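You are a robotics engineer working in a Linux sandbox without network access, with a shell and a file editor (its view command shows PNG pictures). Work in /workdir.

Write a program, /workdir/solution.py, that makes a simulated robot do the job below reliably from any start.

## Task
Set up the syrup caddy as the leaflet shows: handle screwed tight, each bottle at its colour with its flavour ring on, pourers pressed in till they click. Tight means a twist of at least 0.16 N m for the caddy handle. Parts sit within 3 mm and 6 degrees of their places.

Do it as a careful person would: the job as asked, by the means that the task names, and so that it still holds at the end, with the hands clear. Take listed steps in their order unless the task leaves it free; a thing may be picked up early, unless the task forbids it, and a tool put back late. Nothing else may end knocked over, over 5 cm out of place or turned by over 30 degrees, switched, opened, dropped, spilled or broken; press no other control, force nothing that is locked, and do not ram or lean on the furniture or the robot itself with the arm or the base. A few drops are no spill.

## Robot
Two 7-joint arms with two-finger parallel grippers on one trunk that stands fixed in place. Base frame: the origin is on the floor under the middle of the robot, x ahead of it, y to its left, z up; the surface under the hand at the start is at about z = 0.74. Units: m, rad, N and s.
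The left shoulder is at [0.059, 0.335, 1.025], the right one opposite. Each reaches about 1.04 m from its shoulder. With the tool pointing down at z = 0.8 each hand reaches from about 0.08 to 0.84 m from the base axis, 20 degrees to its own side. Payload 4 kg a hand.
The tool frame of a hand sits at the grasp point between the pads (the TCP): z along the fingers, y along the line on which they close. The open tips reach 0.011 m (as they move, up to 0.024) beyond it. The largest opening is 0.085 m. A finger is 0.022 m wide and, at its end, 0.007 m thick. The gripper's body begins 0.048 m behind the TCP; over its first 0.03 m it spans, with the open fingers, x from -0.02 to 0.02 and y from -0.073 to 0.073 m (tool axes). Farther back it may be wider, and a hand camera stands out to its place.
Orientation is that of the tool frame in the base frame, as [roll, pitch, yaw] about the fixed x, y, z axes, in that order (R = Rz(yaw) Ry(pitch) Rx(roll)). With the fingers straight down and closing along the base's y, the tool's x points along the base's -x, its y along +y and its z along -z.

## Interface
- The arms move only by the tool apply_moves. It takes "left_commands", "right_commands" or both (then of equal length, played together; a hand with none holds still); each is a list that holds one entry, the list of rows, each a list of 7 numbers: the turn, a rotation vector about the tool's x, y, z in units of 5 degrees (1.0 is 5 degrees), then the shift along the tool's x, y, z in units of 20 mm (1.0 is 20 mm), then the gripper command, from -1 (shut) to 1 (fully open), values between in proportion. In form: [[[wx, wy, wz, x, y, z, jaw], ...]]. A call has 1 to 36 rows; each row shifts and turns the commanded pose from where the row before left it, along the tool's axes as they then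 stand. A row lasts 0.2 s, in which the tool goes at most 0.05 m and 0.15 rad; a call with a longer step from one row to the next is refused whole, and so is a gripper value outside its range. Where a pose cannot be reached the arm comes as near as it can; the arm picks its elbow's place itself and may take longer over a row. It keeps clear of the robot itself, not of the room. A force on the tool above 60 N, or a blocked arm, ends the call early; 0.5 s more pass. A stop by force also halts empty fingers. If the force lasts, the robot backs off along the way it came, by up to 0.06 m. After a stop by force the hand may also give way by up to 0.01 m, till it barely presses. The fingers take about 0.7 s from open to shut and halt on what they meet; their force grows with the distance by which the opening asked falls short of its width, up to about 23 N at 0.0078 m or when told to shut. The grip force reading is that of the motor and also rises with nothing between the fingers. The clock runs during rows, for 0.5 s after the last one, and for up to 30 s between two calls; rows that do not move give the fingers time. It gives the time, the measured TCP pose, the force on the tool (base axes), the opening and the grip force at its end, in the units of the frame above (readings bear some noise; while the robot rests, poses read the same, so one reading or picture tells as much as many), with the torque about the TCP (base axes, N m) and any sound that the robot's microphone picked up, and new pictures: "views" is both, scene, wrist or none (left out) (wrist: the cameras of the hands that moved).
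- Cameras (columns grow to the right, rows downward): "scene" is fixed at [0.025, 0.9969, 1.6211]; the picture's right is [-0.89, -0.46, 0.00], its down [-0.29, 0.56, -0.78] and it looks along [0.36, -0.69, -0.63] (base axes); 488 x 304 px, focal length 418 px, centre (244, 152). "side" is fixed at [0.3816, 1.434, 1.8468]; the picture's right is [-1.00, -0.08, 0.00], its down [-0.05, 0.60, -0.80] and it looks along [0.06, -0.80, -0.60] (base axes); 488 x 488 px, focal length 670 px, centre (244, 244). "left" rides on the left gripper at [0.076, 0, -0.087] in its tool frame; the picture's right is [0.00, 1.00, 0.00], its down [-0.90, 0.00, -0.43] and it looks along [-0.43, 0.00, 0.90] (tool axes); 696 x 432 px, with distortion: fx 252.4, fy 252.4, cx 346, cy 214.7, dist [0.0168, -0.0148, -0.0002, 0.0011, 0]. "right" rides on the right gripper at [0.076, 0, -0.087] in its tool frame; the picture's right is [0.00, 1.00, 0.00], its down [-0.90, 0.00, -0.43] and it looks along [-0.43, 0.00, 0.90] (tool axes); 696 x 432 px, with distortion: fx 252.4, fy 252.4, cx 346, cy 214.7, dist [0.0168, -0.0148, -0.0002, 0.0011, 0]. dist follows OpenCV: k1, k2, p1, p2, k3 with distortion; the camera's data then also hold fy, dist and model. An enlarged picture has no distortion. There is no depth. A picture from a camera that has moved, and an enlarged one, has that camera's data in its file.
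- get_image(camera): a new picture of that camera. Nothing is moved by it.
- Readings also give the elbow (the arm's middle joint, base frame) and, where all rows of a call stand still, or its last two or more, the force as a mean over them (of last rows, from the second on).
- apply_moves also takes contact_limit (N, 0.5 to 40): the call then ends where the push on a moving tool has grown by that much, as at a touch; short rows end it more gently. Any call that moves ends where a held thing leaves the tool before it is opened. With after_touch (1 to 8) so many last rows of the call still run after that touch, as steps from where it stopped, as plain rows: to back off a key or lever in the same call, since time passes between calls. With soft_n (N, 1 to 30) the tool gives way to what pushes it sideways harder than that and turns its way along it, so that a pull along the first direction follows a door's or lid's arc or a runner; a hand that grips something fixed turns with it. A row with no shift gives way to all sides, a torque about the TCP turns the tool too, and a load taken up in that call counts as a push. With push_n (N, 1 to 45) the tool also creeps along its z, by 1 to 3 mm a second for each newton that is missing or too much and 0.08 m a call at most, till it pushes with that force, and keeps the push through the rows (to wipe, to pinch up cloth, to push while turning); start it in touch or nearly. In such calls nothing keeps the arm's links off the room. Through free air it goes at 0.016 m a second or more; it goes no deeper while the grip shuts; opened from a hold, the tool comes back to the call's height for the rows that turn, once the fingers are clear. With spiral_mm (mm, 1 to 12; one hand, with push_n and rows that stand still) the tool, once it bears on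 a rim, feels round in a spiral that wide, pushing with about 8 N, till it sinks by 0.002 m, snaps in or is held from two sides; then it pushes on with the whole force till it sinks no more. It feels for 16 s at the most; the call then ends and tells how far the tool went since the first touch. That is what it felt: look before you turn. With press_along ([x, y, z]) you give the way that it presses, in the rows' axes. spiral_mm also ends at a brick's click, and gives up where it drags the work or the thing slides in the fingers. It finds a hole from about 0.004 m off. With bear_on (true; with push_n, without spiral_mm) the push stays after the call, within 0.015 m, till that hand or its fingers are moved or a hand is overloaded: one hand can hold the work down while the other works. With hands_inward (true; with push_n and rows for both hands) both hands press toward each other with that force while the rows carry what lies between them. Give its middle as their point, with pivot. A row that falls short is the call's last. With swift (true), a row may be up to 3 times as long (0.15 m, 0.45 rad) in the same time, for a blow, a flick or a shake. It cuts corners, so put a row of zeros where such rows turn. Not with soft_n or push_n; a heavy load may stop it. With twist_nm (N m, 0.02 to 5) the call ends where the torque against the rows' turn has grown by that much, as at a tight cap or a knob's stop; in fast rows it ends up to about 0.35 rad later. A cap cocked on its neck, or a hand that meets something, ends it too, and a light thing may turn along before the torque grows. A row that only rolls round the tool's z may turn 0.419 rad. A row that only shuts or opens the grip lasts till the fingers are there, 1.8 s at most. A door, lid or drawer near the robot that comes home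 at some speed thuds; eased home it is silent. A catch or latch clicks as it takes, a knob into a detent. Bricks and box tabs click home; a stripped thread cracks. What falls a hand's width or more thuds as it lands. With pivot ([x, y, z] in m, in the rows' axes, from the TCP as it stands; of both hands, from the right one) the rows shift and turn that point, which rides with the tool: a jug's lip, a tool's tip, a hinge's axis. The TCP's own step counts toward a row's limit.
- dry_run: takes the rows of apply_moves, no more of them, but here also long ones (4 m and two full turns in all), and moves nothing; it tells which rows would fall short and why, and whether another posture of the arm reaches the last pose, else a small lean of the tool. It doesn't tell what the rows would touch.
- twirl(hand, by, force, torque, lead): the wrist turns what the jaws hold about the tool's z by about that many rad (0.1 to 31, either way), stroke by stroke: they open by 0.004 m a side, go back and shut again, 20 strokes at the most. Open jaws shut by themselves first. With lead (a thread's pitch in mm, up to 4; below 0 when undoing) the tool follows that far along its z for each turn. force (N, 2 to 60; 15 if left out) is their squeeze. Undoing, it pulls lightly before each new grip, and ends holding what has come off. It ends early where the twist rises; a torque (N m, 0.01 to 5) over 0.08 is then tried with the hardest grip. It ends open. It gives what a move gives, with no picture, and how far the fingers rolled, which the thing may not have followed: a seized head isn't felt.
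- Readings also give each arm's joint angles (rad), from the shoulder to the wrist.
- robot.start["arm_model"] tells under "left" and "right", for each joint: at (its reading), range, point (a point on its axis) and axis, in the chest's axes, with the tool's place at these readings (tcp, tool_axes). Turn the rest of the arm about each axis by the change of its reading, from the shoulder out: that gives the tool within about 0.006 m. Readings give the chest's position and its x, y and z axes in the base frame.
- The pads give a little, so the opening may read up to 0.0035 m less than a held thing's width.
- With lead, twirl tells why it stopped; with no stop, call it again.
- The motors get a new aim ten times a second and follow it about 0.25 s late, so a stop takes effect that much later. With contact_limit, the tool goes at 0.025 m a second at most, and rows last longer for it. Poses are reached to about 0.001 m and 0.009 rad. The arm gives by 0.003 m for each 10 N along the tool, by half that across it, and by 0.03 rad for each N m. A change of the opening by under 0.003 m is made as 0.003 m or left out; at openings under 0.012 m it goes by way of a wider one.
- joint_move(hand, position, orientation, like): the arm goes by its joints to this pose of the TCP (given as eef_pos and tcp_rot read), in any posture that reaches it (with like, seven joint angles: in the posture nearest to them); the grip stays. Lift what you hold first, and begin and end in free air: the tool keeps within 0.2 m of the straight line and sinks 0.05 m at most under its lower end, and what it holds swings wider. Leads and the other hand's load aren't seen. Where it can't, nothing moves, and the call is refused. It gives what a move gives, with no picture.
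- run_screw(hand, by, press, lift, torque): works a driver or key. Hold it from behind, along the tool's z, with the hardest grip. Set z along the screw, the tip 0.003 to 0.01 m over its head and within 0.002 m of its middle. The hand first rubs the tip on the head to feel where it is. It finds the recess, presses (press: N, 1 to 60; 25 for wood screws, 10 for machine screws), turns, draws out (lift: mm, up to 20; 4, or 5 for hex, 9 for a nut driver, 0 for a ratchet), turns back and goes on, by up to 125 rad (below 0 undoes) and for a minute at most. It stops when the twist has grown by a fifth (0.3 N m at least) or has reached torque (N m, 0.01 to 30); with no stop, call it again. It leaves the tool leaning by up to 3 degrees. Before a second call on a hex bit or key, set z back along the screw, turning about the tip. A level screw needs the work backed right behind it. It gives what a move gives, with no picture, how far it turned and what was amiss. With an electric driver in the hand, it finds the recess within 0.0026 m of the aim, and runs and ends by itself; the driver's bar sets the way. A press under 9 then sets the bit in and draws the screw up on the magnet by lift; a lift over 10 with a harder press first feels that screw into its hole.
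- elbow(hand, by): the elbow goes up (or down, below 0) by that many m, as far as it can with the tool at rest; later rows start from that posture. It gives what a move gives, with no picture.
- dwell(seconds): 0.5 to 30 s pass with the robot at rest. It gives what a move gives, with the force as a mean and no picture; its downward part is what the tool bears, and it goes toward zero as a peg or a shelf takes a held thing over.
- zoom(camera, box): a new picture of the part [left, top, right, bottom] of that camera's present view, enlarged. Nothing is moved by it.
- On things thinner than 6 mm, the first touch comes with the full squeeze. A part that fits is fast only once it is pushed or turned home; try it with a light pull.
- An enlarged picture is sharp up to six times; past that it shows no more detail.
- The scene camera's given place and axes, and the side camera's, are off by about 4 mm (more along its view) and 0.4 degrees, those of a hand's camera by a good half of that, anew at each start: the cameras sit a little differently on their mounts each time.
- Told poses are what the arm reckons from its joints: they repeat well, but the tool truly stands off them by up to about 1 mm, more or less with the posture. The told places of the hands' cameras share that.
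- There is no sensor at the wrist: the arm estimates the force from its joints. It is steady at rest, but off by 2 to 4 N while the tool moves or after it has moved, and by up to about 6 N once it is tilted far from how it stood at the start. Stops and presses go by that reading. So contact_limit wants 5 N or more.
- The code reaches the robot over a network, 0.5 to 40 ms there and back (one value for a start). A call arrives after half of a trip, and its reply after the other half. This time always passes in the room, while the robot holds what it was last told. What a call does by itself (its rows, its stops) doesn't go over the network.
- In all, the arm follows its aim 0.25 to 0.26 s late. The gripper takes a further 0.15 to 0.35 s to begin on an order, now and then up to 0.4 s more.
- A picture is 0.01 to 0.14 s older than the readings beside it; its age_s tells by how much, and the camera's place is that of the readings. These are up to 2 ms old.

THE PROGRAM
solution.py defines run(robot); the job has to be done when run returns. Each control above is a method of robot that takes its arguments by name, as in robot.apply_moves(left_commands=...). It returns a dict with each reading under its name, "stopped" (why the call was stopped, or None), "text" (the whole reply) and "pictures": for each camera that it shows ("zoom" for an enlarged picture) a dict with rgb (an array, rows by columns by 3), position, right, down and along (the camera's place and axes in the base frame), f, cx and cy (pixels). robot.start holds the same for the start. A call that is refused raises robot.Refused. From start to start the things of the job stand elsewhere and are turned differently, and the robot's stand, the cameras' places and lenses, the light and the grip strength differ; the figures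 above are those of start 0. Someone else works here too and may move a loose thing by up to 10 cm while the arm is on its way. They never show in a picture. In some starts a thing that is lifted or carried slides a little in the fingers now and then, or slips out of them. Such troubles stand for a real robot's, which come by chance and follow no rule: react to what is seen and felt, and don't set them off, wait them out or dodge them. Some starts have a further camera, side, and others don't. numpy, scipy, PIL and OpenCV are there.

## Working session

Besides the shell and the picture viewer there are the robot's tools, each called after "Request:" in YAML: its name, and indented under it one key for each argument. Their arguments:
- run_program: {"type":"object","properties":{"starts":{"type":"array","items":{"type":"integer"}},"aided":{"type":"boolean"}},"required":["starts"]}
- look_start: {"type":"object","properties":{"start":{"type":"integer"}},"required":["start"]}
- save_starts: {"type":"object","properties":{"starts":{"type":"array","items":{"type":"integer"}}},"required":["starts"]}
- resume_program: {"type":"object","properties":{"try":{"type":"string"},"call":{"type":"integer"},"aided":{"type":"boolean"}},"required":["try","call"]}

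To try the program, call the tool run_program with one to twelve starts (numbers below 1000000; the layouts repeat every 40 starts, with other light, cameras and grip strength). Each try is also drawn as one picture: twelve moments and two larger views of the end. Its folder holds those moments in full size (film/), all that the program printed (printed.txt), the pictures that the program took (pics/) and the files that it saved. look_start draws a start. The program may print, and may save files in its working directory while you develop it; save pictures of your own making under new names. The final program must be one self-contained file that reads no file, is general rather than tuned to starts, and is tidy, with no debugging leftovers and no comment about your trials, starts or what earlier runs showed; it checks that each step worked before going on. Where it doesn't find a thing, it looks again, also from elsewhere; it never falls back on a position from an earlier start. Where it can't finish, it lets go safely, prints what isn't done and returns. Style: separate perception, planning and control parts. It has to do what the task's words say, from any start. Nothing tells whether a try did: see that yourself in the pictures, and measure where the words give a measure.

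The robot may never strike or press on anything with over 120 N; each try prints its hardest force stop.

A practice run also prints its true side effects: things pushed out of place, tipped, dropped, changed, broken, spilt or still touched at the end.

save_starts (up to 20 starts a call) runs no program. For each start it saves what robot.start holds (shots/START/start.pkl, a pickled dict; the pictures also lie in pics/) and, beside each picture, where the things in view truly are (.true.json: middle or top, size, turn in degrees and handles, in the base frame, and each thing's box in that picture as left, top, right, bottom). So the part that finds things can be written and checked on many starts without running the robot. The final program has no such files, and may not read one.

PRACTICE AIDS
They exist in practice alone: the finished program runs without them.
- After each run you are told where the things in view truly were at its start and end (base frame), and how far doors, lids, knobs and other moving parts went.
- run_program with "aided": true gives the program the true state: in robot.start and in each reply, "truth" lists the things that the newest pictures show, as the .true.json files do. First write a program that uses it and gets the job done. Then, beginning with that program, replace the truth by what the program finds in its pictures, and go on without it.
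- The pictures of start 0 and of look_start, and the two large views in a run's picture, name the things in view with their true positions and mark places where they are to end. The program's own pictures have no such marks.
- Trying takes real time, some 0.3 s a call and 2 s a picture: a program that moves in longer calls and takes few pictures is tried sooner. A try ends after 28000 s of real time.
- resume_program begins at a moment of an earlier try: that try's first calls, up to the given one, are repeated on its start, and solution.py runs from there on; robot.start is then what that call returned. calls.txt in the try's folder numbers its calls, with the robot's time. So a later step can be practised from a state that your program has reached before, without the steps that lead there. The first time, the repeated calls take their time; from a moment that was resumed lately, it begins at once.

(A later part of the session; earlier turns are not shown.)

```bash
cd /workdir; cat src/00_head.py src/10_shapes.py src/11_things.py src/20_view.py
```

```text
"""Set up the syrup caddy: handle, bottles, flavour rings, pourers."""
import contextlib
import copy
import functools
import itertools
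import re
from dataclasses import dataclass

import cv2
import numpy as np
from scipy.sparse.csgraph import dijkstra
from scipy.spatial.transform import Rotation


# ======================================================================================
# Geometry
# ======================================================================================

X, Y, Z = np.eye(3)
DOWN = np.diag([-1.0, 1.0, -1.0])
TABLE_Z = 0.74
rad = np.radians


def unit(v):
    v = np.asarray(v, float)
    return v / np.maximum(np.linalg.norm(v, axis=-1, keepdims=True), 1e-12)


def turn(vector):
    """Rotation matrices for rotation vectors of any leading shape."""
    vector = np.asarray(vector, float)
    return Rotation.from_rotvec(vector.reshape(-1, 3)).as_matrix().reshape(vector.shape + (3,))


def turn_vector(matrix):
    return Rotation.from_matrix(matrix.reshape(-1, 3, 3)).as_rotvec().reshape(matrix.shape[:-1])


def about(axis, angle):
    return turn(np.asarray(angle, float)[..., None] * axis)


def frame(position=(0.0, 0.0, 0.0), axes=np.eye(3)):
    """Homogeneous transforms from positions and rotation matrices."""
    position = np.asarray(position, float)
    out = np.zeros(np.broadcast_shapes(position.shape[:-1], axes.shape[:-2]) + (4, 4))
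    out[..., :3, :3], out[..., :3, 3], out[..., 3, 3] = axes, position, 1.0
    return out


def inverse(pose):
    axes = np.swapaxes(pose[..., :3, :3], -1, -2)
    return frame(-(axes @ pose[..., :3, 3:])[..., 0], axes)


def place(pose, points):
    """Points given in a frame, in that frame's parent."""
    points = np.asarray(points, float)
    if points.ndim == 1:
        return pose[..., :3, :3] @ points + pose[..., :3, 3]
    return points @ np.swapaxes(pose[..., :3, :3], -1, -2) + pose[..., None, :3, 3]


def shifted(pose, offset):
    return frame(pose[..., :3, 3] + offset, pose[..., :3, :3])


def spun(pose, angle):
    """A pose turned about its own z."""
    return pose @ frame(axes=about(Z, angle))


def swing_to(start, end):
    """The shortest rotation that takes one direction to another."""
    axis = np.cross(start, end)
    return turn(unit(axis) * np.arctan2(np.linalg.norm(axis), np.dot(start, end)))


def wrapped(angle):
    return (angle + np.pi) % (2 * np.pi) - np.pi


def tilt_of(pose):
    return np.arccos(np.clip(pose[..., 2, 2], -1.0, 1.0))


def ramp(value, zero, one):
    return np.clip((value - zero) / (one - zero), 0, 1)


def heading_of(vector):
    return np.arctan2(vector[..., 1], vector[..., 0])


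def lattice(reach, step, heights=(0.0,)):
    xs, ys = (np.arange(-int(r / step + 0.5), int(r / step + 0.5) + 1) * step for r in np.broadcast_to(reach, 2))
    return np.array(list(itertools.product(xs, ys, heights)))


def gap(a, b):
    """Distance and angle between two poses."""
    angle = np.linalg.norm(turn_vector(a[:3, :3].T @ b[:3, :3]))
    return np.linalg.norm(a[:3, 3] - b[:3, 3]), angle


class Solid:
    """A union of boxes and of (hollow) cones, each with a paint.

    A size is (half x, half y, half z, unused) for a box and (bottom radius, top radius,
    half height, bore radius) for a cone.  A style says which outlines a block shows: "full",
    "upper" (all but the outer lower rim), "foot" (sides and that rim), "top" (sides and outer
    upper rim), "sides" (no rims), "line" (one bright thin circle) or "none".
    """

    def __init__(self, frames, sizes, cones, paints, styles):
        self.frames, self.sizes = np.asarray(frames, float), np.asarray(sizes, float)
        self.cones, self.paints, self.styles = np.asarray(cones), np.asarray(paints), np.asarray(styles)
        self.fields = self.frames, self.sizes, self.cones, self.paints, self.styles
        self.centres = self.frames[:, :3, 3]
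        self.bounds = np.linalg.norm(self.sizes[:, :3], axis=1)

    @staticmethod
    def union(solids):
        return Solid(*(np.concatenate(column) for column in zip(*(s.fields for s in solids))))

    def at(self, pose):
        return Solid(pose @ self.frames, *self.fields[1:])

    def only(self, chosen):
        return Solid(*(column[chosen] for column in self.fields))

    def _local(self, points):
        return (points - self.centres[:, None]) @ self.frames[:, :3, :3]

    def _distances(self, x, y, z):
        a, b, half, bore = self.sizes.T[:, :, None]
        cones, radius = self.cones[:, None], np.sqrt(x * x + y * y)
        wall = (a + b) / 2 + (b - a) / 2 * np.clip(z / half, -1, 1)
        u = np.where(cones, radius - wall, np.abs(x) - a)
        v = np.where(cones, bore - radius, np.abs(y) - b)
        w = np.abs(z) - half
        outside = np.sqrt(np.maximum(u, 0) ** 2 + np.maximum(v, 0) ** 2 + np.maximum(w, 0) ** 2)
        return outside + np.minimum(np.maximum(np.maximum(u, v), w), 0)

    def distances(self, points):
        """Signed distances, blocks by points."""
        return self._distances(*np.moveaxis(self._local(points), -1, 0))

    def least_gaps(self, balls, cap):
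        """For sets of balls (sets, balls, x y z radius): how near each set comes, up to a cap."""
        half = np.where(self.cones[:, None], self.sizes[:, :2].max(1, keepdims=True), self.sizes[:, :2])
        extents = (np.abs(self.frames[:, :3, :3]) @ np.c_[half, self.sizes[:, 2]][..., None])[..., 0]
        low, high = (self.centres - extents).min(0), (self.centres + extents).max(0)
        near = True
        for axis in range(3):
            near = near & (np.abs(balls[..., axis] - (low + high)[axis] / 2) - balls[..., 3]
                           < (high - low)[axis] / 2 + cap)
        gaps = np.full(balls.shape[:2], cap)
        if near.any():
            gaps[near] = self.distances(balls[near][:, :3]).min(0) - balls[near][:, 3]
        return np.minimum(gaps.min(1), cap)

    def first_hits(self, eye, rays):
        """For unit rays from an eye: how far they get, and the paint that they meet."""
        if not len(self.sizes):
            return np.full(len(rays), np.inf), np.full(len(rays), "")
        ox, oy, oz = np.moveaxis(self._local(eye[None]), -1, 0)
        dx, dy, dz = np.moveaxis(rays @ self.frames[:, :3, :3] + 1e-12, -1, 0)
        a, b, half, bore = self.sizes.T[:, :, None]
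        slope, reach = (b - a) / (2 * half), []
        for radius, growth, origin, step, size in (((a + b) / 2 + slope * oz, slope * dz, ox, dx, a),
                                                   (bore, 0.0, oy, dy, b)):
            p = dx * dx + dy * dy - growth * growth + 1e-15
            q = ox * dx + oy * dy - radius * growth
            root = np.sqrt(np.maximum(q * q - p * (ox * ox + oy * oy - radius * radius), 0))
            reach += [np.where(self.cones[:, None], (s * root - q) / p, (s * size - origin) / step)
                      for s in (-1, 1)]
        reach = np.array(reach + [(s * half - oz) / dz for s in (-1, 1)])
        met = (self._distances(ox + reach * dx, oy + reach * dy, oz + reach * dz) < 1e-6) & (reach > 0)
        reach = np.where(met, reach, np.inf).min(0)
        return reach.min(0), np.where(np.isfinite(reach.min(0)), self.paints[reach.argmin(0)], "")

    def surface(self, spacing):
        """Points on the outer faces."""
        found = []
        for pose, (a, b, half, _), is_cone in zip(self.frames, self.sizes, self.cones):
            if is_cone:
                angles = np.linspace(0, 2 * np.pi, max(6, int(7 * max(a, b) / spacing)), endpoint=False)
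                z, angles = (g.ravel() for g in np.meshgrid(spread(half, spacing), angles))
                radius = (a + b) / 2 + (b - a) / 2 * z / half
                points = np.c_[radius * np.cos(angles), radius * np.sin(angles), z]
            else:
                points = np.array(list(itertools.product(*(spread(s, spacing) for s in (a, b, half)))))
                points = points[np.isclose(np.abs(points), (a, b, half)).any(1)]
            found.append(place(pose, points))
        return np.concatenate(found)


def spread(half, spacing):
    return np.linspace(-half, half, max(2, int(round(2 * half / spacing)) + 1))


def between(half, spacing):
    steps = spread(half, spacing)
    return (steps[1:] + steps[:-1]) / 2


def box(xs, ys, zs, paint, style="full"):
    corners = np.array([xs, ys, zs], float)
    return Solid([frame(corners.mean(1))], [[*np.ptp(corners, axis=1) / 2, 0]], [False], [paint], [style])


def rod(start, end, radii, paint, style="full", bore=-1.0):
    line = np.subtract(end, start)
    pose = frame(np.add(start, end) / 2, swing_to(Z, unit(line)))
    sizes = [*np.broadcast_to(radii, 2), np.linalg.norm(line) / 2, bore]
    return Solid([pose], [sizes], [True], [paint], [style])


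def cone(low, high, radii, paint, style="full", bore=-1.0, at=(0.0, 0.0)):
    return rod((*at, low), (*at, high), radii, paint, style, bore)


EDGE, LINE, FILL = range(3)


class Model:
    """The shape of a thing, the paint by which it is told, and samples of its looks."""

    def __init__(self, kind, blocks, tone, spacing, middle=0.0):
        self.kind, self.tone, self.solid = kind, tone, Solid.union(blocks)
        self.middle, self.skin = middle * Z, self.solid.surface(2 * spacing)
        self.hull = self.solid.only(np.isin(self.solid.paints, ("syrup",), invert=True)).surface(0.008)
        self.radius = np.linalg.norm(self.skin - self.middle, axis=1).max()
        marks, sides = [], []
        for index, (pose, size, is_cone, paint, style) in enumerate(zip(*self.solid.fields)):
            sample = self._cone_marks if is_cone else self._box_marks
            marks += [(*place(pose, point), *pose[:3, :3] @ way, index, role)
                      for point, way, role in sample(size, style, spacing, paint == tone)]
            if is_cone and style not in ("line", "none"):
                sides += [(index, z, side) for side in (-1, 1) for z in between(size[2], spacing)]
        self.marks, self.sides = np.array(marks), np.array(sides).reshape(-1, 3)

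    @staticmethod
    def _cone_marks(size, style, spacing, toned):
        a, b, half, bore = size
        rims = [(b, half), (bore, half), (bore, -half), (a, -half)]
        rims = {"full": rims, "upper": rims[:3], "foot": rims[3:], "top": rims[:1]}.get(style, [])
        circles = [(*rim, EDGE) for rim in rims] + [(a, 0.0, LINE)] * (style == "line")
        if toned and style in ("full", "upper", "sides"):
            circles += [((a + b) / 2, z, FILL) for z in between(half, 4 * spacing)]
            circles += [((r + max(bore, 0)) / 2, z, FILL) for r, z in ((a, -half), (b, half))]
        for radius, z, role in circles:
            step = spacing * (2 if role == FILL else 1)
            for angle in np.arange(0.1, 2 * np.pi, step / radius) if radius > 0 else ():
                way = np.array([np.cos(angle), np.sin(angle), 0.0])
                yield radius * way + z * Z, np.cross(Z, way), role

    @staticmethod
    def _box_marks(size, style, spacing, _):
        for axis, u, v in itertools.product(range(3), (-1, 1), (-1, 1)):
            for along in between(size[axis], spacing) if style == "full" and size[axis] > spacing / 4 else ():
                point = np.roll([along, u * size[(axis + 1) % 3], v * size[(axis + 2) % 3]], axis)
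                yield point, np.eye(3)[axis], EDGE

    def resting(self, spot, axes, level):
        """The pose with these axes that has the middle over a spot and the lowest point at a level."""
        above = -((self.skin - self.middle) @ axes[2]).min()
        return frame(np.r_[spot[:2], level + above] - axes @ self.middle, axes)

    def outline(self, eye):
        """Points, directions, blocks and roles of the samples for an eye, in the model's frame."""
        index, z, side = self.sides[:, 0].astype(int), self.sides[:, 1], self.sides[:, 2]
        poses, (a, b, half, _) = self.solid.frames[index], self.solid.sizes[index].T
        local, slope = place(inverse(poses), eye), (b - a) / (2 * half)
        cosine = ((a + b) / 2 + slope * local[:, 2]) / (np.hypot(local[:, 0], local[:, 1]) + 1e-9)
        angle = heading_of(local) + side * np.arccos(np.clip(cosine, -1, 1))
        out = np.c_[np.cos(angle), np.sin(angle), 0 * angle]
        points = out * ((a + b) / 2 + slope * z)[:, None] + z[:, None] * Z
        points, ways = ((poses[:, :3, :3] @ v[..., None])[..., 0] for v in (points, out * slope[:, None] + Z))
        silhouettes = np.c_[points + poses[:, :3, 3], ways, index, np.full(len(index), EDGE)]
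        rows = np.r_[self.marks, silhouettes[np.abs(cosine) < 1]]
        return rows[:, :3], rows[:, 3:6], rows[:, 6].astype(int), rows[:, 7].astype(int)


# ======================================================================================
# The things of the job (lengths in m; a part's frame is at its foot, z along its axis)
# ======================================================================================

FLAVOURS = ("grape", "mint", "lemon", "cherry")
CUP_PLACES = (0.096, 0.040, -0.040, -0.096)
CUP_FLOOR, CUP_RIM, STUD_TOP = 0.020, 0.044, 0.032
BOTTLE_TOP, RING_SEAT, STEM = 0.116, 0.0825, 0.017
COLLAR, COLLAR_GIVE = 0.0296, 0.008
BOARD_TOP, BOARD_HALVES = 0.011, (0.1, 0.105)
HOLDERS = [(0.055, y) for y in (-0.081, -0.027, 0.027, 0.081)]
SPOUT = np.array([(0.0, 0.0, 0.034), (-0.0004, 0.0, 0.052), (-0.0039, 0.0, 0.0625), (-0.009, 0.0, 0.0712)])


def bottle_model(flavour):
    blocks = [cone(0.0, 0.0785, 0.022, "glass", "sides"),
              cone(0.0785, RING_SEAT, (0.022, 0.0135), "glass", "none"),
              cone(RING_SEAT, BOTTLE_TOP - 0.001, 0.0123, "glass", "sides", bore=0.0085),
              cone(BOTTLE_TOP - 0.001, BOTTLE_TOP, (0.0123, 0.0115), "glass", "top", bore=0.0085),
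              cone(0.0028, 0.079, 0.0198, "syrup"),
              cone(0.066, 0.0775, 0.0218, "syrup", "none"),
              cone(0.0265, 0.0677, 0.0223, flavour, "sides"),
              cone(0.0282, 0.0292, 0.0224, flavour, "line"),
              cone(0.0650, 0.0660, 0.0224, flavour, "line")]
    return Model("bottle", blocks, flavour, 0.003, 0.0471)


def ring_model(flavour):
    """The bore widens at the underside."""
    blocks = [cone(0.0, 0.0048, 0.0205, flavour, "foot", 0.0195), cone(0.0048, 0.015, 0.0205, flavour, "upper", 0.013)]
    return Model("ring", blocks, flavour, 0.0025, 0.0075)


def spout_end():
    """The bent part of a pourer's spout; its mouth counts double in a fit."""
    mouth = rod(SPOUT[3] - 1e-5 * unit(SPOUT[3] - SPOUT[2]), SPOUT[3], 0.0026, "steel", "top")
    return [rod(SPOUT[1], SPOUT[2], (0.0036, 0.003), "steel", "sides"),
            rod(SPOUT[2], SPOUT[3], (0.003, 0.0026), "steel", "sides"), mouth, mouth]


def pourer_model(with_end):
    body = [cone(0.0, 0.0014, (0.0063, 0.0077), "black"),
            cone(0.0014, STEM, 0.0077, "black", "sides"),
            cone(STEM, 0.0272, COLLAR / 2, "black"),
            cone(0.0272, 0.029, (COLLAR / 2, 0.0122), "black", "sides"),
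            cone(0.029, 0.034, (0.012, 0.0042), "steel"),
< truncated lines 333-418 >
...rray([half, half + 0.032]),
                       (tip - 0.056, tip - 0.038), "black", "none"),
                   box((-0.0195, 0.0195), side * np.array([half, 0.06 + 0.3 * half]),
                       (-0.11, tip - 0.056), "hand", "none")]
    return blocks


# ======================================================================================
# Perception
# ======================================================================================

TABLE_COLOUR = np.array([0.855, 0.69, 0.463])
FULL_SCALE = 220


def white_balance(rgb):
    """Channel gains that give the table top, which fills most of the picture, its own colour.

    The hue is read where the red channel is not clipped.
    """
    pixels = rgb[::3, ::3].reshape(-1, 3) / 255 + 0.01
    warm = pixels[(pixels[:, 0] > 1.3 * pixels[:, 2]) & (pixels[:, 0] < 1.5 * pixels[:, 1])]
    if len(warm) < 500:
        return np.ones(3)
    lit = warm[warm[:, 1] > 0.7 * np.percentile(warm[:, 1], 80)]
    unclipped = lit[lit[:, 0] < 0.98]
    hue = np.median(unclipped if len(unclipped) > 300 else lit, axis=0)
    return TABLE_COLOUR / hue * hue[1] / np.median(lit[:, 1])


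def tone_map(colour, tone):
    """For each pixel, from 0 to 1, how surely it has the named paint."""
    if tone == "label":
        return np.max([tone_map(colour, flavour) for flavour in FLAVOURS], axis=0)
    r, g, b = np.moveaxis(np.log(colour + 0.03), -1, 0)
    top = colour.max(-1)
    if tone == "cherry":
        return ramp(r - np.maximum(g, b) - 0.6 * np.maximum(g - b, 0), 0.4, 0.62)
    if tone == "mint":
        return ramp(g - np.maximum(r, b), 0.06, 0.25)
    if tone == "grape":
        return ramp(np.minimum(r, b) - g, 0.06, 0.24) * ramp(b - r, -0.35, -0.1)
    if tone == "lemon":
        return ramp(g - b - 1.5 * np.abs(r - g), 0.28, 0.55)
    if tone == "black":
        in_glare = ramp(top, 0.55, 0.4) * ramp(np.ptp([r, g, b], axis=0), 0.5, 0.35)
        return np.maximum(ramp(top, 0.38, 0.26) * ramp(np.ptp(colour, axis=-1), 0.10, 0.05), 0.4 * in_glare)
    if tone == "wood":
        return ramp(colour[..., 1], 0.47, 0.38) * ramp(r - b, 0.1, 0.25) * ramp(r - g, 0.8, 0.6)
    if tone == "brown":
        return ramp(r - g, 0.33, 0.45) * ramp(g - b, 0.1, 0.25)
    return ramp(colour.min(-1), 0.5, 0.62) * ramp(r - b, 0.38, 0.25)


class View:
    """One picture as a pinhole view with balanced colours."""

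    def __init__(self, picture, gain, mount=np.eye(4), hand=None):
        rgb, self.focal = picture["rgb"], picture["f"]
        self.centre = np.array([picture["cx"], picture["cy"]]) - 0.5
        if "dist" in picture:
            matrix = np.array([[self.focal, 0, self.centre[0]], [0, self.focal, self.centre[1]], [0, 0, 1]])
            rgb = cv2.undistort(rgb, matrix, np.array(picture["dist"]))
        self.colour = np.clip(rgb * (gain * FULL_SCALE / 255) + 0.5, 0, 255).astype(np.uint8)
        self.size = np.array(rgb.shape[1::-1])
        self.pose = frame(picture["position"], np.array([picture[k] for k in ("right", "down", "along")]).T) @ mount
        self.eye, self.hand = self.pose[:3, 3], hand
        self._tone, self._layers, self._free = None, {}, None

    def widened(self, tool, width, squeezed):
        """The view in which a soft part that the fingers squeeze has its own width again."""
        view, across = copy.copy(self), np.outer(tool[:3, 1], tool[:3, 1])
        view.pose = frame(self.eye, (np.eye(3) + (squeezed / width - 1) * across) @ self.pose[:3, :3])
        view.hand = Solid.union(gripper_blocks(width)).at(tool)
        return view

    def project(self, points):
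        local = (points - self.eye) @ self.pose[:3, :3]
        return self.centre + self.focal * local[..., :2] / np.maximum(local[..., 2:], 1e-3)

    def sees(self, points, border=3):
        pixels = self.project(points)
        return ((pixels > border) & (pixels < self.size - 1 - border)).all(-1)

    def sees_past_hand(self, points):
        """Like sees, for many points that all lie beyond the fingers."""
        if self._free is None:
            pixels = np.stack(np.meshgrid(*(np.arange(0, n + 8, 8) for n in self.size)), -1)
            rays = unit(np.dstack([(pixels - self.centre) / self.focal, np.ones(pixels.shape[:2])]))
            reach = self.hand.first_hits(self.eye, rays.reshape(-1, 3) @ self.pose[:3, :3].T)[0]
            self._free = cv2.erode(np.isinf(reach).reshape(pixels.shape[:2]).astype(np.uint8), np.ones((3, 3)))
        column, row = np.clip(self.project(points) / 8 + 0.5, 0, self.size // 8).astype(int).T
        return self.sees(points) & (self._free[row, column] > 0)

    def scale(self, point):
        """Pixels per metre at a point."""
        return self.focal / max((point - self.eye) @ self.pose[:3, 2], 0.02)

    def sample(self, tone, blur, pixels):
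        """Red, green, blue and tone at the pixels, after blurring by about so many pixels."""
        level = int(np.clip(round(np.log2(blur)), -1, 5))
        if tone != self._tone:
            tones = tone_map(cv2.GaussianBlur(self.colour, (0, 0), 0.7) * np.float32(1 / FULL_SCALE), tone)
            self._tone, self._layers = tone, {None: np.dstack([self.colour, (tones * FULL_SCALE).astype(np.uint8)])}
        if level not in self._layers:
            self._layers[level] = cv2.GaussianBlur(self._layers[None], (0, 0), 2.0**level)
        grid = np.ascontiguousarray(pixels.reshape(-1, pixels.shape[-2], 2), np.float32)
        values = cv2.remap(self._layers[level], grid, None, cv2.INTER_LINEAR, borderMode=cv2.BORDER_REPLICATE)
        return values.reshape(pixels.shape[:-1] + (4,)) * np.float32(1 / FULL_SCALE)


class Probes:
    """The visible outline points of a model in one view, and what should show at each."""

    def __init__(self, model, pose, view, around=None, stride=1):
        points, ways, blocks, roles = (a[::stride] for a in model.outline(place(inverse(pose), view.eye)))
        self.model, self.view = model, view
        world = place(pose, points)
        across = np.cross(ways @ pose[:3, :3].T, unit(world - view.eye))
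        length, across = np.where(roles == FILL, 1.0, np.linalg.norm(across, axis=1)), unit(across)
        own = model.solid.only(model.solid.paints != "glass").at(pose)
        reach, paints = Solid.union([own] + self._nearby(place(pose, model.middle), around)).first_hits(
            view.eye, unit(np.r_[world - 3e-4 * across, world + 3e-4 * across] - view.eye))
        reach, paints = reach.reshape(2, -1), paints.reshape(2, -1)
        seen = (reach.max(0) > np.linalg.norm(world - view.eye, axis=1) - 0.001) & view.sees(world)
        toned, glass = paints == model.tone, model.solid.paints[blocks] == "glass"
        seen &= toned.all(0) | (roles != FILL)
        sign = (toned[0] * 1.0 - toned[1]) * (roles == EDGE) * ~glass
        faint = glass | (paints[0] == paints[1])
        weight = length * np.where((sign != 0) | (roles != EDGE), 1.0, np.where(faint, 0.25, 0.6))
        self.points, self.ways, self.roles = points[seen], ways[seen], roles[seen]
        self.sign, self.weight = sign[seen], weight[seen]

    def _nearby(self, middle, around):
        solids = [s for s in (around, self.view.hand) if s is not None]
        ray = unit(middle - self.view.eye)
        return [s.only((np.linalg.norm(np.cross(s.centres - middle, ray), axis=1) < s.bounds + self.model.radius)
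                       & (s.paints != "room")) for s in solids]

    def normals(self, pose):
        """World points, their pixels and the outline's normals in the picture."""
        world = place(pose, self.points)
        pixels = self.view.project(world)
        way = unit(self.view.project(world + 1e-4 * self.ways @ pose[:3, :3].T) - pixels)
        return world, pixels, np.c_[way[:, 1], -way[:, 0]]

    def responses(self, pixels, normals, width, sharp=False):
        """From 0 to 1, how well the picture agrees with each probe at the given pixels."""
        before, on, after = (self.view.sample(self.model.tone, width / 2, pixels + k * width * normals)
                             for k in (-1, 0, 1))
        step = before - after
        contrast = np.sqrt((step[..., :3] ** 2).sum(-1))
        contrast = contrast / (contrast + (0.3 if sharp else 0.15))
        toned = self.sign * step[..., 3]
        if sharp:
            toned = contrast * ramp(toned, -0.3, 0.15)
        ridge = np.maximum((on - (before + after) / 2)[..., :3].mean(-1), 0)
        edge = np.where(self.sign != 0, toned, contrast)
        return np.choose(self.roles, [edge, ridge / (ridge + 0.08), on[..., 3] * (not sharp)])

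    def crisp_edges(self, pixels, normals, reach):
        """From 0 to 1, whether a crisp edge runs the right way at each whole pixel across each probe."""
        across, along = np.arange(-reach - 3, reach + 4)[:, None, None, None], np.array([-1.5, 0.0, 1.5])[:, None, None]
        grid = pixels + across * normals + along * np.c_[normals[:, 1], -normals[:, 0]]
        patch = np.sqrt(self.view.sample(self.model.tone, 1, grid)[..., :3])
        step = np.linalg.norm((patch[2:] - patch[:-2]).mean(1), axis=-1)
        skew = np.linalg.norm(patch[3:-3, 2] - patch[3:-3, 0], axis=-1) / 1.5
        peak = step[2:-2] - np.minimum(step[:-4], step[4:])
        return ramp(peak, 0.008, 0.025) * ramp(skew / (step[2:-2] + 1e-6), 0.45, 0.2)

    def tally(self, pose, play):
        """Edges found and expected, paint found and expected; the view may be off by the play in m."""
        world, pixels, normals = self.normals(pose)
        scale, fill = self.view.scale(world.mean(0)), self.roles == FILL
        slack, shifts = int(max(1, round(0.0004 * scale))), lattice(play * scale, max(1.0, play * scale / 3))[:, :2]
        steps = np.round(shifts @ normals.T).astype(int)
        reach = slack + np.abs(steps).max()
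        crisp = cv2.dilate(self.crisp_edges(pixels, normals, reach), np.ones((2 * slack + 1, 1)))
        weight, painted = self.weight * ~fill, fill | (self.sign != 0)
        found = np.take_along_axis(crisp, steps + reach, 0) @ weight
        inside = pixels + shifts[found.argmax()] - (self.sign * max(1.5, 0.001 * scale))[:, None] * normals
        return found.max(), weight.sum(), self.view.sample(self.model.tone, 1, inside)[:, 3] @ painted, painted.sum()


def agreement(model, pose, views, around=None):
    """From 0 to 1: the share of a model's edges that the pictures show, if they also show its paint."""
    totals = np.array([0.0, 4.0, 4.0, 10.0])
    for view in views:
        probes = Probes(model, pose, view, around)
        if len(probes.points):
            totals += probes.tally(pose, 0.001 * (len(views) > 1))
    return totals[0] / totals[1] * ramp(totals[2] / totals[3], 0.0, 0.3)


def facing(views, model, pose):
    """The views that show a good part of a thing."""
    return [view for view in views if view.sees(place(pose, model.skin)).mean() > 0.35]


def scan(model, pose, views, width, offsets=np.zeros((1, 3)), around=None, stride=1):
    """The match, from 0 to 1, of a model at a pose shifted by each of the offsets."""
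    total, count = np.zeros(len(offsets)), 1e-9
    for view in views:
        probes = Probes(model, pose, view, around, stride)
        if len(probes.points):
            world, _, normals = probes.normals(pose)
            pixels = view.project(world + offsets[:, None])
            span = max(1.3, width * view.scale(world.mean(0)))
            total += probes.responses(pixels, normals, span) @ probes.weight
            count += probes.weight.sum()
    return total / (count + 8.0 / stride)


def refine(model, pose, views, widths, spreads, around=None, prior=None):
    """Fit a pose to the pictures' edges, searching within ever smaller widths.

    The six spreads (m, rad; along the base axes, or a 6 x 6 covariance) say how far the pose
    may be from the prior one.  Each view may be a little off as a whole.
    """
    prior = pose if prior is None else prior
    stiffness = np.linalg.inv(spreads if np.ndim(spreads) == 2 else np.diag(np.square(spreads)))
    slack = np.zeros((len(views), 2))
    for width in widths:
        all_probes = [Probes(model, pose, view, around) for view in views]
        for _ in range(2):
            pivot = place(pose, model.middle)
            away = np.r_[pivot - place(prior, model.middle), turn_vector(pose[:3, :3] @ prior[:3, :3].T)]
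            rows = [_edge_rows(p, pose, pivot, width, shift) for p, shift in zip(all_probes, slack)]
            step, slack = _solve_edges(rows, views, pivot, stiffness, away, slack)
            spin = turn(step[3:])
            pose = frame(pivot + step[:3] - spin @ pivot, spin) @ pose
    return pose


def _edge_rows(probes, pose, pivot, width, shift):
    """For each probe: how its pixel follows the pose, how far off the edge is, and its trust."""
    view = probes.view
    if len(probes.points) < 5:
        return np.zeros((0, 8)), np.zeros(0), np.zeros(0), 1.0
    world, pixels, normals = probes.normals(pose)
    reach = max(2.0, width * view.scale(pivot))
    steps = np.linspace(-reach, reach, 15)
    line = pixels + shift + steps[:, None, None] * normals
    response = probes.responses(line, normals, max(1.2, reach / 3.5), sharp=True)
    best = np.clip((response * (1 - 0.35 * (steps / reach)[:, None] ** 2)).argmax(0), 1, 13)
    low, peak, high = (response[best + k, np.arange(len(best))] for k in (-1, 0, 1))
    fraction = np.clip((high - low) / np.maximum(2 * (2 * peak - low - high), 1e-6), -0.7, 0.7)
    miss = steps[best] + fraction * (steps[1] - steps[0])
    moves = np.stack([((view.project(world + 1e-4 * axis) - pixels) * normals).sum(1) / 1e-4 for axis in np.eye(3)], 1)
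    trust = probes.weight * ramp(peak, 0.06, 0.4) * (peak + 0.02 > np.maximum(low, high))
    return np.c_[moves, np.cross(world - pivot, moves), normals], miss, trust, max(0.7, reach / 4)


def _solve_edges(rows, views, pivot, stiffness, away, slack):
    """A robust least-squares step for the pose and for each view's own shift."""
    size = 6 + slack.size
    base, pull, blocks = np.zeros((size, size)), np.zeros(size), []
    base[:6, :6], pull[:6] = stiffness, -stiffness @ away
    for i, (view, (jacobian, miss, trust, noise)) in enumerate(zip(views, rows)):
        own = slice(6 + 2 * i, 8 + 2 * i)
        give = (0.002 * view.focal if len(views) > 1 else 0.01) ** -2
        base[own, own], pull[own] = give * np.eye(2), -give * slack[i]
        wide = np.zeros((len(miss), size))
        wide[:, :6], wide[:, own] = jacobian[:, :6], jacobian[:, 6:]
        blocks.append(np.c_[wide / noise, miss / noise, trust])
    table = np.concatenate(blocks)
    jacobian, miss, trust, step = table[:, :-2], table[:, -2], table[:, -1], np.zeros(size)
    for softness in (3.0, 1.5, 1.0, 1.0):
        weight = 0.25 * trust / (1 + ((miss - jacobian @ step) / softness) ** 2) ** 2
        step = np.linalg.solve(base + (jacobian.T * weight) @ jacobian, pull + (jacobian.T * weight) @ miss)
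    return step[:6], slack + step[6:].reshape(-1, 2)
```

```bash
cd /workdir; cat src/21_find.py src/22_scene.py
```

```text
PART_KINDS = ("handle", "bottle", "ring", "pourer")
FREE = (0.01, 0.01, 0.01, 0.3, 0.3, 0.3)
RESTING = (0.01, 0.01, 0.003, 0.15, 0.15, 0.3)
FLAT = (0.02, 0.02, 0.0005, 0.002, 0.002, 0.1)
UNTURNED = (0.003, 0.003, 0.001, 0.0001, 0.0001, 0.0001)
PINCH = 0.013 * Z
UPRIGHT = rad(5)
SWINGS = np.r_[-48:-12:4, -12:12:2, 12:49:4]


def camera_mount(view, tool):
    """How the camera truly sits relative to its told place, from a view of the open pads."""
    edges = np.r_[PAD_EDGES, np.multiply(PAD_EDGES, (1, -1, 1))] @ tool[:3, :3].T
    starts, ends, dark_sides = (edges[:, i, None] for i in range(3))
    points = tool[:3, 3] + starts + np.linspace(0, 1, 12)[:, None] * (ends - starts)
    along, darker = (unit(view.project(points + 1e-4 * unit(way)) - view.project(points)).reshape(-1, 2)
                     for way in (ends - starts, dark_sides))
    normals, best = unit(darker - along * (darker * along).sum(1, keepdims=True)), np.zeros(3)
    for reach, step, width in ((0.012, 0.001, 4), (0.0016, 0.0004, 2), (0.0005, 0.0001, 1)):
        offsets = best + lattice(reach, step, spread(reach, step))
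        pixels = view.project(points.reshape(-1, 3) + offsets[:, None])
        light, dark = (view.sample("black", width / 2, pixels + k * width * normals)[..., :3].mean(-1) for k in (-1, 1))
        best = offsets[np.tanh(1.25 * np.log((light + 0.05) / (dark + 0.05))).mean(1).argmax()]
    return frame(-best @ view.pose[:3, :3])


def judged(model, pose, views, around=None):
    """A thing with its match; a part, which must rest on something, loses by floating or sinking in."""
    match = agreement(model, pose, facing(views, model, pose), around)
    if model.kind in PART_KINDS:
        clearance = around.distances(place(pose, np.r_[model.skin, [model.middle]])).min()
        match *= 1 - 0.3 * ramp(clearance, 0.003, 0.01) - 0.5 * ramp(-clearance, 0.004, 0.012)
    return Thing(model, pose, match)


def promising(model, guesses, views, offsets, width, around=None):
    """Each guessed pose at its best offset, with a rough match."""
    for pose in guesses:
        matches = scan(model, pose, views, width, offsets, around, stride=3)
        yield Thing(model, shifted(pose, offsets[matches.argmax()]), matches.max())


def best_of(things):
    return max(things, key=lambda thing: thing.match)


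def find_fixture(model, views, centre, reach, step, heading=0.0):
    """A large thing that stands on the table within reach of a centre, turned about to a heading."""
    guesses = [frame((*centre[:2], TABLE_Z), about(Z, heading + yaw)) for yaw in rad(np.arange(-24, 25, 6))]
    rough = best_of(promising(model, guesses, views, lattice(reach, step), 0.7 * step))
    return judged(model, refine(model, rough.pose, views, np.geomspace(step, 0.002, 4), FLAT), views)


def hot_spots(views, tone, size, points, count):
    """The points, well apart, at which the views agree that they show a small patch of the tone."""
    values = np.full((len(views), len(points)), np.nan)
    for row, view in zip(values, views):
        inside = np.flatnonzero(view.sees_past_hand(points))
        if len(inside):
            pixels = np.resize(view.project(points[inside]), (len(inside) // 1000 + 1, 1000, 2))
            blur = size * view.scale(points[inside].mean(0))
            tones = view.sample(tone, blur, pixels)[..., 3] - view.sample(tone, 4 * blur, pixels)[..., 3]
            row[inside] = np.sqrt(np.maximum(tones.ravel()[:len(inside)], 0))
    score = (np.nansum(values, 0) / (np.isfinite(values).sum(0) + 1)) ** 2
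    spots = []
    while len(spots) < count and score.max() > 0.05:
        spots.append(points[score.argmax()])
        score[np.linalg.norm(points[:, :2] - spots[-1][:2], axis=1) < 3.8 * size] = 0
    return spots


def resting_poses(model, spot):
    """The ways in which a part whose middle is near a spot may have come to rest; upright ones first."""
    tilts = {"ring": {0: 1, 25: 6, 90: 4}, "pourer": {0: 1, 68: 8, 90: 12, 112: 12},
             "bottle": {0: 1, 90: 12}, "handle": {0: 1, 86: 24}}[model.kind]
    for tilt, count in tilts.items():
        for k in range(count):
            axes = about(Z, 2 * np.pi * k / count) @ about(Y, rad(tilt))
            poses = [model.resting(spot, axes, level) for level in [TABLE_Z] + [TABLE_Z + BOARD_TOP] * (tilt == 0)]
            high = spot[2] > place(poses[-1], model.middle)[2] + 0.025
            yield from [poses[0], frame(spot - axes @ model.middle, axes)] if high else poses


def find_at(model, views, spot, around, reach=0.016):
    """The best pose for a part whose coloured middle is near a spot."""
    views = [view for view in views if view.sees_past_hand(spot[None])[0]]
    views = sorted(views, key=lambda v: -v.scale(spot) * (0.4 + v.sees(spot, 0.03 * v.scale(spot))))[:4]
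    if not views:
        return Thing(model, frame(spot))
    width = 0.003 if model.kind == "pourer" else 0.004
    rough = list(promising(model, resting_poses(model, spot), views[:3], lattice(reach, width), width))
    rough = [best_of(rough[:2])] + sorted(rough[2:], key=lambda thing: -thing.match)[:2]

    def settled(pose):
        pose = refine(model, pose, views, np.geomspace(1.2 * width, 0.001, 3), RESTING, around)
        return judged(model, pose, views, around)

    best = best_of(settled(thing.pose) for thing in rough)
    if model.kind in ("bottle", "ring"):
        best = best_of([best, settled(best.pose @ frame(2 * model.middle, about(X, np.pi)))])
    return best


def find_parts(model, views, points, around, wanted=1):
    """The best matches for a kind of part among the points, best first."""
    size = 0.006 if model.kind == "pourer" else 0.009
    found = [find_at(model, views, spot, around) for spot in hot_spots(views, model.tone, size, points, wanted + 4)]
    distinct = []
    for thing in sorted(found, key=lambda t: -t.match):
        if all(np.linalg.norm(thing.middle - other.middle) > 0.022 for other in distinct):
            distinct.append(thing)
    return distinct


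def spout_turn(pose, views, around):
    """By how much an upright pourer is turned: in each view, the way in which its spout bends off its body."""
    bodies = [refine(POURER_BODY, pose, [view], (0.0015, 0.0008, 0.0005), UNTURNED, around) for view in views]

    def edge_share(angle):
        totals = np.array([0.0, 4.0])
        for view, body in zip(views, bodies):
            probes = Probes(SPOUT_END, spun(body, angle), view)
            totals += probes.tally(spun(body, angle), 0.001)[:2] if len(probes.points) else 0.0
        return totals[0] / totals[1]

    angles, lifts = rad(np.arange(0, 360, 8)), np.outer(np.linspace(-0.001, 0.0005, 11), Z)
    shares = np.array([edge_share(angle) for angle in angles])
    angles = angles[(np.roll(shares, 1) + shares + np.roll(shares, -1)).argmax()] + rad(np.arange(-14, 15))
    matches = np.array([sum(scan(SPOUT_END, spun(body, angle), [view], 0.0002, lifts)
                            for view, body in zip(views, bodies)) for angle in angles])
    return np.average(angles, weights=np.maximum(matches - matches.max() + 0.04, 0).sum(1))


def with_spout(body, views, around):
    """A pourer's full pose, from that of its round body."""
    if tilt_of(body.pose) < UPRIGHT:
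        pose = frame(body.middle - POURER.middle)
        return Thing(POURER, spun(pose, spout_turn(pose, views, around)), body.match)
    turns = [spun(body.pose, angle) for angle in rad(np.arange(0, 360, 12))]
    pose = max(turns, key=lambda pose: scan(POURER, pose, views, 0.0012, around=around)[0])
    return judged(POURER, refine(POURER, pose, views, (0.002, 0.001, 0.0007), FREE, around), views, around)


def followed(thing, views, around):
    """A thing fitted anew near the pose that it is believed to have."""
    views = facing(views, thing.model, thing.pose)
    if not views:
        return Thing(thing.model, thing.pose)
    offsets = lattice(0.006, 0.002)
    matches = scan(thing.model, thing.pose, views, 0.002, offsets, around, stride=2)
    start = shifted(thing.pose, offsets[(matches - 4 * np.linalg.norm(offsets, axis=1)).argmax()])
    if thing.model.kind not in PART_KINDS:
        spreads = FLAT
    else:
        swivel = 0.005 + 0.15 * np.sin(tilt_of(thing.pose))
        spreads = RESTING if len(views) > 1 else (0.005, 0.005, 0.0003, 0.01, 0.01, swivel)
    pose = refine(thing.model, start, views, (0.002, 0.001, 0.0006), spreads, around, thing.pose)
    return judged(thing.model, pose, views, around)


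def refound(thing, views, around):
    """A part fitted anew near its believed place, however it has come to rest there."""
    return best_of([followed(thing, views, around), find_at(thing.model, views, thing.middle, around, 0.024)])


def levelled(thing, level, views, around):
    """A part that stands nearly straight at about a level, or seems sunk in the table, made to rest exactly."""
    model, axes = thing.model, thing.pose[:3, :3]
    lowest = place(thing.pose, model.skin)[:, 2].min()
    if abs(axes[2, 2]) > np.cos(UPRIGHT) and abs(level - lowest) < 0.007:
        pose = model.resting(thing.middle, swing_to(axes[:, 2], np.sign(axes[2, 2]) * Z) @ axes, level)
    elif lowest < TABLE_Z:
        pose = model.resting(thing.middle, axes, TABLE_Z)
    else:
        return thing
    return Thing(model, refine(model, pose, views, (0.003, 0.0015, 0.0007), FLAT, around), thing.match)


def fit_held(model, in_hand, tool, view, around):
    """Where a held part lies in the tool's frame, and its match, which is 0 if other things hide it.

    The fingers need not meet in the hand's very middle.  The part is taken to have slid down,
    crept in or swung between them only where that fits clearly better.
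    """
    shown, whole = (Probes(model, tool @ in_hand, view, hiding).weight.sum() for hiding in (around, None))
    if shown < 0.5 * whole:
        return in_hand, 0.0
    down = tool[:3, :3] @ (-tool[2, :3] * (1, 0, 1))
    slides = np.r_[np.outer(np.linspace(0, 0.02, 21), down), np.outer(np.linspace(0.001, 0.01, 10), -tool[:3, 2])]

    def fitted(pose, slide, swing):
        own = np.diag([0.0008, 0.0005, 0.0008, 0.005, swing, 0.005]) ** 2
        own[3:, 3:] += 0.03**2 * np.outer(in_hand[:3, 2], in_hand[:3, 2])
        lever = np.kron(np.eye(2), tool[:3, :3])
        lever[:3, 3:] = np.cross(np.eye(3), place(pose, model.middle) - place(tool, PINCH)).T @ tool[:3, :3]
        spreads = lever @ own @ lever.T
        spreads[:3, :3] += slide**2 * np.outer(down, down)
        pose = refine(model, pose, [view], (0.002, 0.001, 0.0005), spreads, around)
        match = agreement(model, pose, [view], around)
        return (match + scan(model, pose, [view], 0.0007, around=around)[0]) / 2, Thing(model, pose, match)

    def slipped(angle):
        pose = tool @ frame(PINCH + aside * Y, about(Y, angle)) @ frame(-PINCH) @ in_hand
        doubts = 3 * np.linalg.norm(slides, axis=1) + 0.1 * abs(angle)
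        merits = scan(model, pose, [view], 0.001, slides, around) - doubts
        return merits.max(), doubts[merits.argmax()], shifted(pose, slides[merits.argmax()])

    fits = {aside: fitted(tool @ shifted(in_hand, aside * Y), 0.001, 0.012) for aside in (0.0, -0.002, 0.002)}
    aside = max(fits, key=lambda aside: fits[aside][0] - 15 * abs(aside))
    to_beat, best = fits[aside][0] + 0.03, fits[aside][1]
    for _, doubt, pose in sorted(map(slipped, rad(SWINGS)), key=lambda slip: -slip[0])[:3]:
        merit, other = fitted(pose, 0.002, 0.04)
        if merit - doubt > to_beat:
            to_beat, best = merit - doubt, other
    return inverse(tool) @ best.pose, best.match


def label_order(caddy, views):
    """The flavours of the caddy's cups, read from the labels in front of them."""
    shares = np.zeros((4, 4))
    for cup, y in enumerate(CUP_PLACES):
        points = place(caddy.pose, lattice((0.004, 0.018), 0.004) + (-0.0375, y, 0.0187))
        for view in views:
            if view.sees_past_hand(points).all():
                shares[cup] += [view.sample(f, 1, view.project(points))[..., 3].mean() for f in FLAVOURS]
    order = max(itertools.permutations(range(4)), key=lambda order: np.sqrt(shares[range(4), order]).sum())
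    return [FLAVOURS[i] for i in order]


PARTS = {"handle": HANDLE,
         **{f"{flavour} ring": RINGS[flavour] for flavour in FLAVOURS},
         **{f"{flavour} bottle": BOTTLES[flavour] for flavour in FLAVOURS},
         **{f"pourer {number}": POURER for number in (1, 2, 3, 4)}}
FIXTURES = {"bottle board": (BOTTLE_BOARD, (0.03, 0.28, 0.0)),
            "pourer board": (POURER_BOARD, (0.04, -0.27, 0.0)),
            "leaflet": (LEAFLET, (0.2, 0.0, 0.0))}
PAINT_HEIGHTS = {"handle": (0.154, 0.015), "ring": (0.01, 0.022, 0.034),
                 "bottle": (0.022, 0.04, 0.06), "pourer": (0.013, 0.024, 0.035)}
MOUTHS = {"handle": (STUD_TOP, STUD_TOP - CUP_FLOOR), "bottle": (CUP_RIM, CUP_RIM - CUP_FLOOR),
          "ring": (CUP_FLOOR + BOTTLE_TOP, BOTTLE_TOP - RING_SEAT), "pourer": (CUP_FLOOR + BOTTLE_TOP, STEM)}
COMFORT = {"board": 0.003, "leaflet": 0.015}


@dataclass
class Socket:
    """Where a part is to sit, how deep it goes in (nothing on the bare table), and whether its turn counts."""

    pose: np.ndarray
    depth: float = 0.0
    keyed: bool = False


class Scene:
    """What is known of the table: the things by name, one that is only suspected, and the room about them."""

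    def __init__(self):
        self.things, self.suspect, self.flavours, self.origin = {}, None, list(FLAVOURS), None
        self.room = [box((0.15, 1.3), (-1.0, 1.2), (0.6, TABLE_Z), "room")]

    def furnish(self, caddy):
        """Add the wall at the table's right end and the shelf over its back, with a margin."""
        self.things["caddy"], self.origin = caddy, caddy.pose[:3, 3]
        x, y, _ = self.origin
        self.room += [box((-0.5, 1.3), (y - 1.0, y - 0.66), (0.6, 2.0), "room"),
                      box((x + 0.08, x + 0.6), (-1.0, 1.2), (1.34, 1.42), "room"),
                      box((x + 0.43, x + 0.6), (-1.0, 1.2), (0.6, 2.0), "room")]

    def obstacles(self, *without):
        """Solids, each with the gap that a hand should like to keep from it."""
        return [(solid, 0.003) for solid in self.room] + [
            (thing.solid, COMFORT.get(thing.model.kind, 0.01))
            for name, thing in self.things.items() if name not in without]

    def around(self, *without):
        return Solid.union([solid for solid, _ in self.obstacles(*without)])

    def level_under(self, point):
        """The height of the board or table under a point."""
        boards = [place(inverse(thing.pose), point) for thing in self.things.values() if thing.model.kind == "board"]
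        return TABLE_Z + BOARD_TOP * any((np.abs(local[:2]) < BOARD_HALVES).all() for local in boards)

    def is_another(self, name, thing):
        """Whether a thing that was taken for the named part is known under another name."""
        return any(other != name and known.model.kind == thing.model.kind
                   and np.linalg.norm(known.middle - thing.middle) < 0.02 for other, known in self.things.items())

    def on_caddy(self, name):
        x, y, z = place(inverse(self.things["caddy"].pose), self.things[name].pose[:3, 3])
        return name in PARTS and abs(x) < 0.03 and abs(y) < 0.126 and z > 0.012

    def rider_near(self, point):
        """The name of the part on the caddy that is nearest to a point, if there is any."""
        riders = [name for name in self.things if self.on_caddy(name)]
        return min(riders, key=lambda name: np.linalg.norm(self.things[name].middle - point), default=None)

    def against_caddy(self, name):
        part = self.things[name]
        return self.things["caddy"].solid.distances(place(part.pose, part.model.hull)).min() < 0.012

    def update(self, name, thing):
        """Take in a new sight of a thing; what stands on the caddy goes along with it."""
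        if name == "caddy":
            motion = thing.pose @ inverse(self.things[name].pose)
            for rider in [self.things[other] for other in self.things if self.on_caddy(other)]:
                rider.pose = motion @ rider.pose
        self.things[name] = thing

    def search_points(self, name, centre, reach):
        """The places at which a part's paint might show, apart from those that other things explain."""
        model = PARTS[name]
        points = lattice(reach, 0.005, PAINT_HEIGHTS[model.kind]) + (*centre[:2], TABLE_Z)
        points = points[(points[:, 0] > self.origin[0] - 0.34) & (points[:, 0] < self.origin[0] + 0.4)]
        for other, thing in self.things.items():
            alike = thing.solid.only(np.isin(thing.model.solid.paints, ("white", "label", model.tone)))
            if other != name and len(alike.paints):
                points = points[alike.distances(points).min(0) > 0.01]
        return points

    def socket(self, kind, flavour=None):
        """The place of the handle, or of one flavour's bottle, ring or pourer."""
        y = CUP_PLACES[self.flavours.index(flavour)] if flavour else 0.0
        mouth, depth = MOUTHS[kind]
        return Socket(self.things["caddy"].pose @ frame((0.0, y, mouth - depth)), depth, keyed=kind == "pourer")
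```

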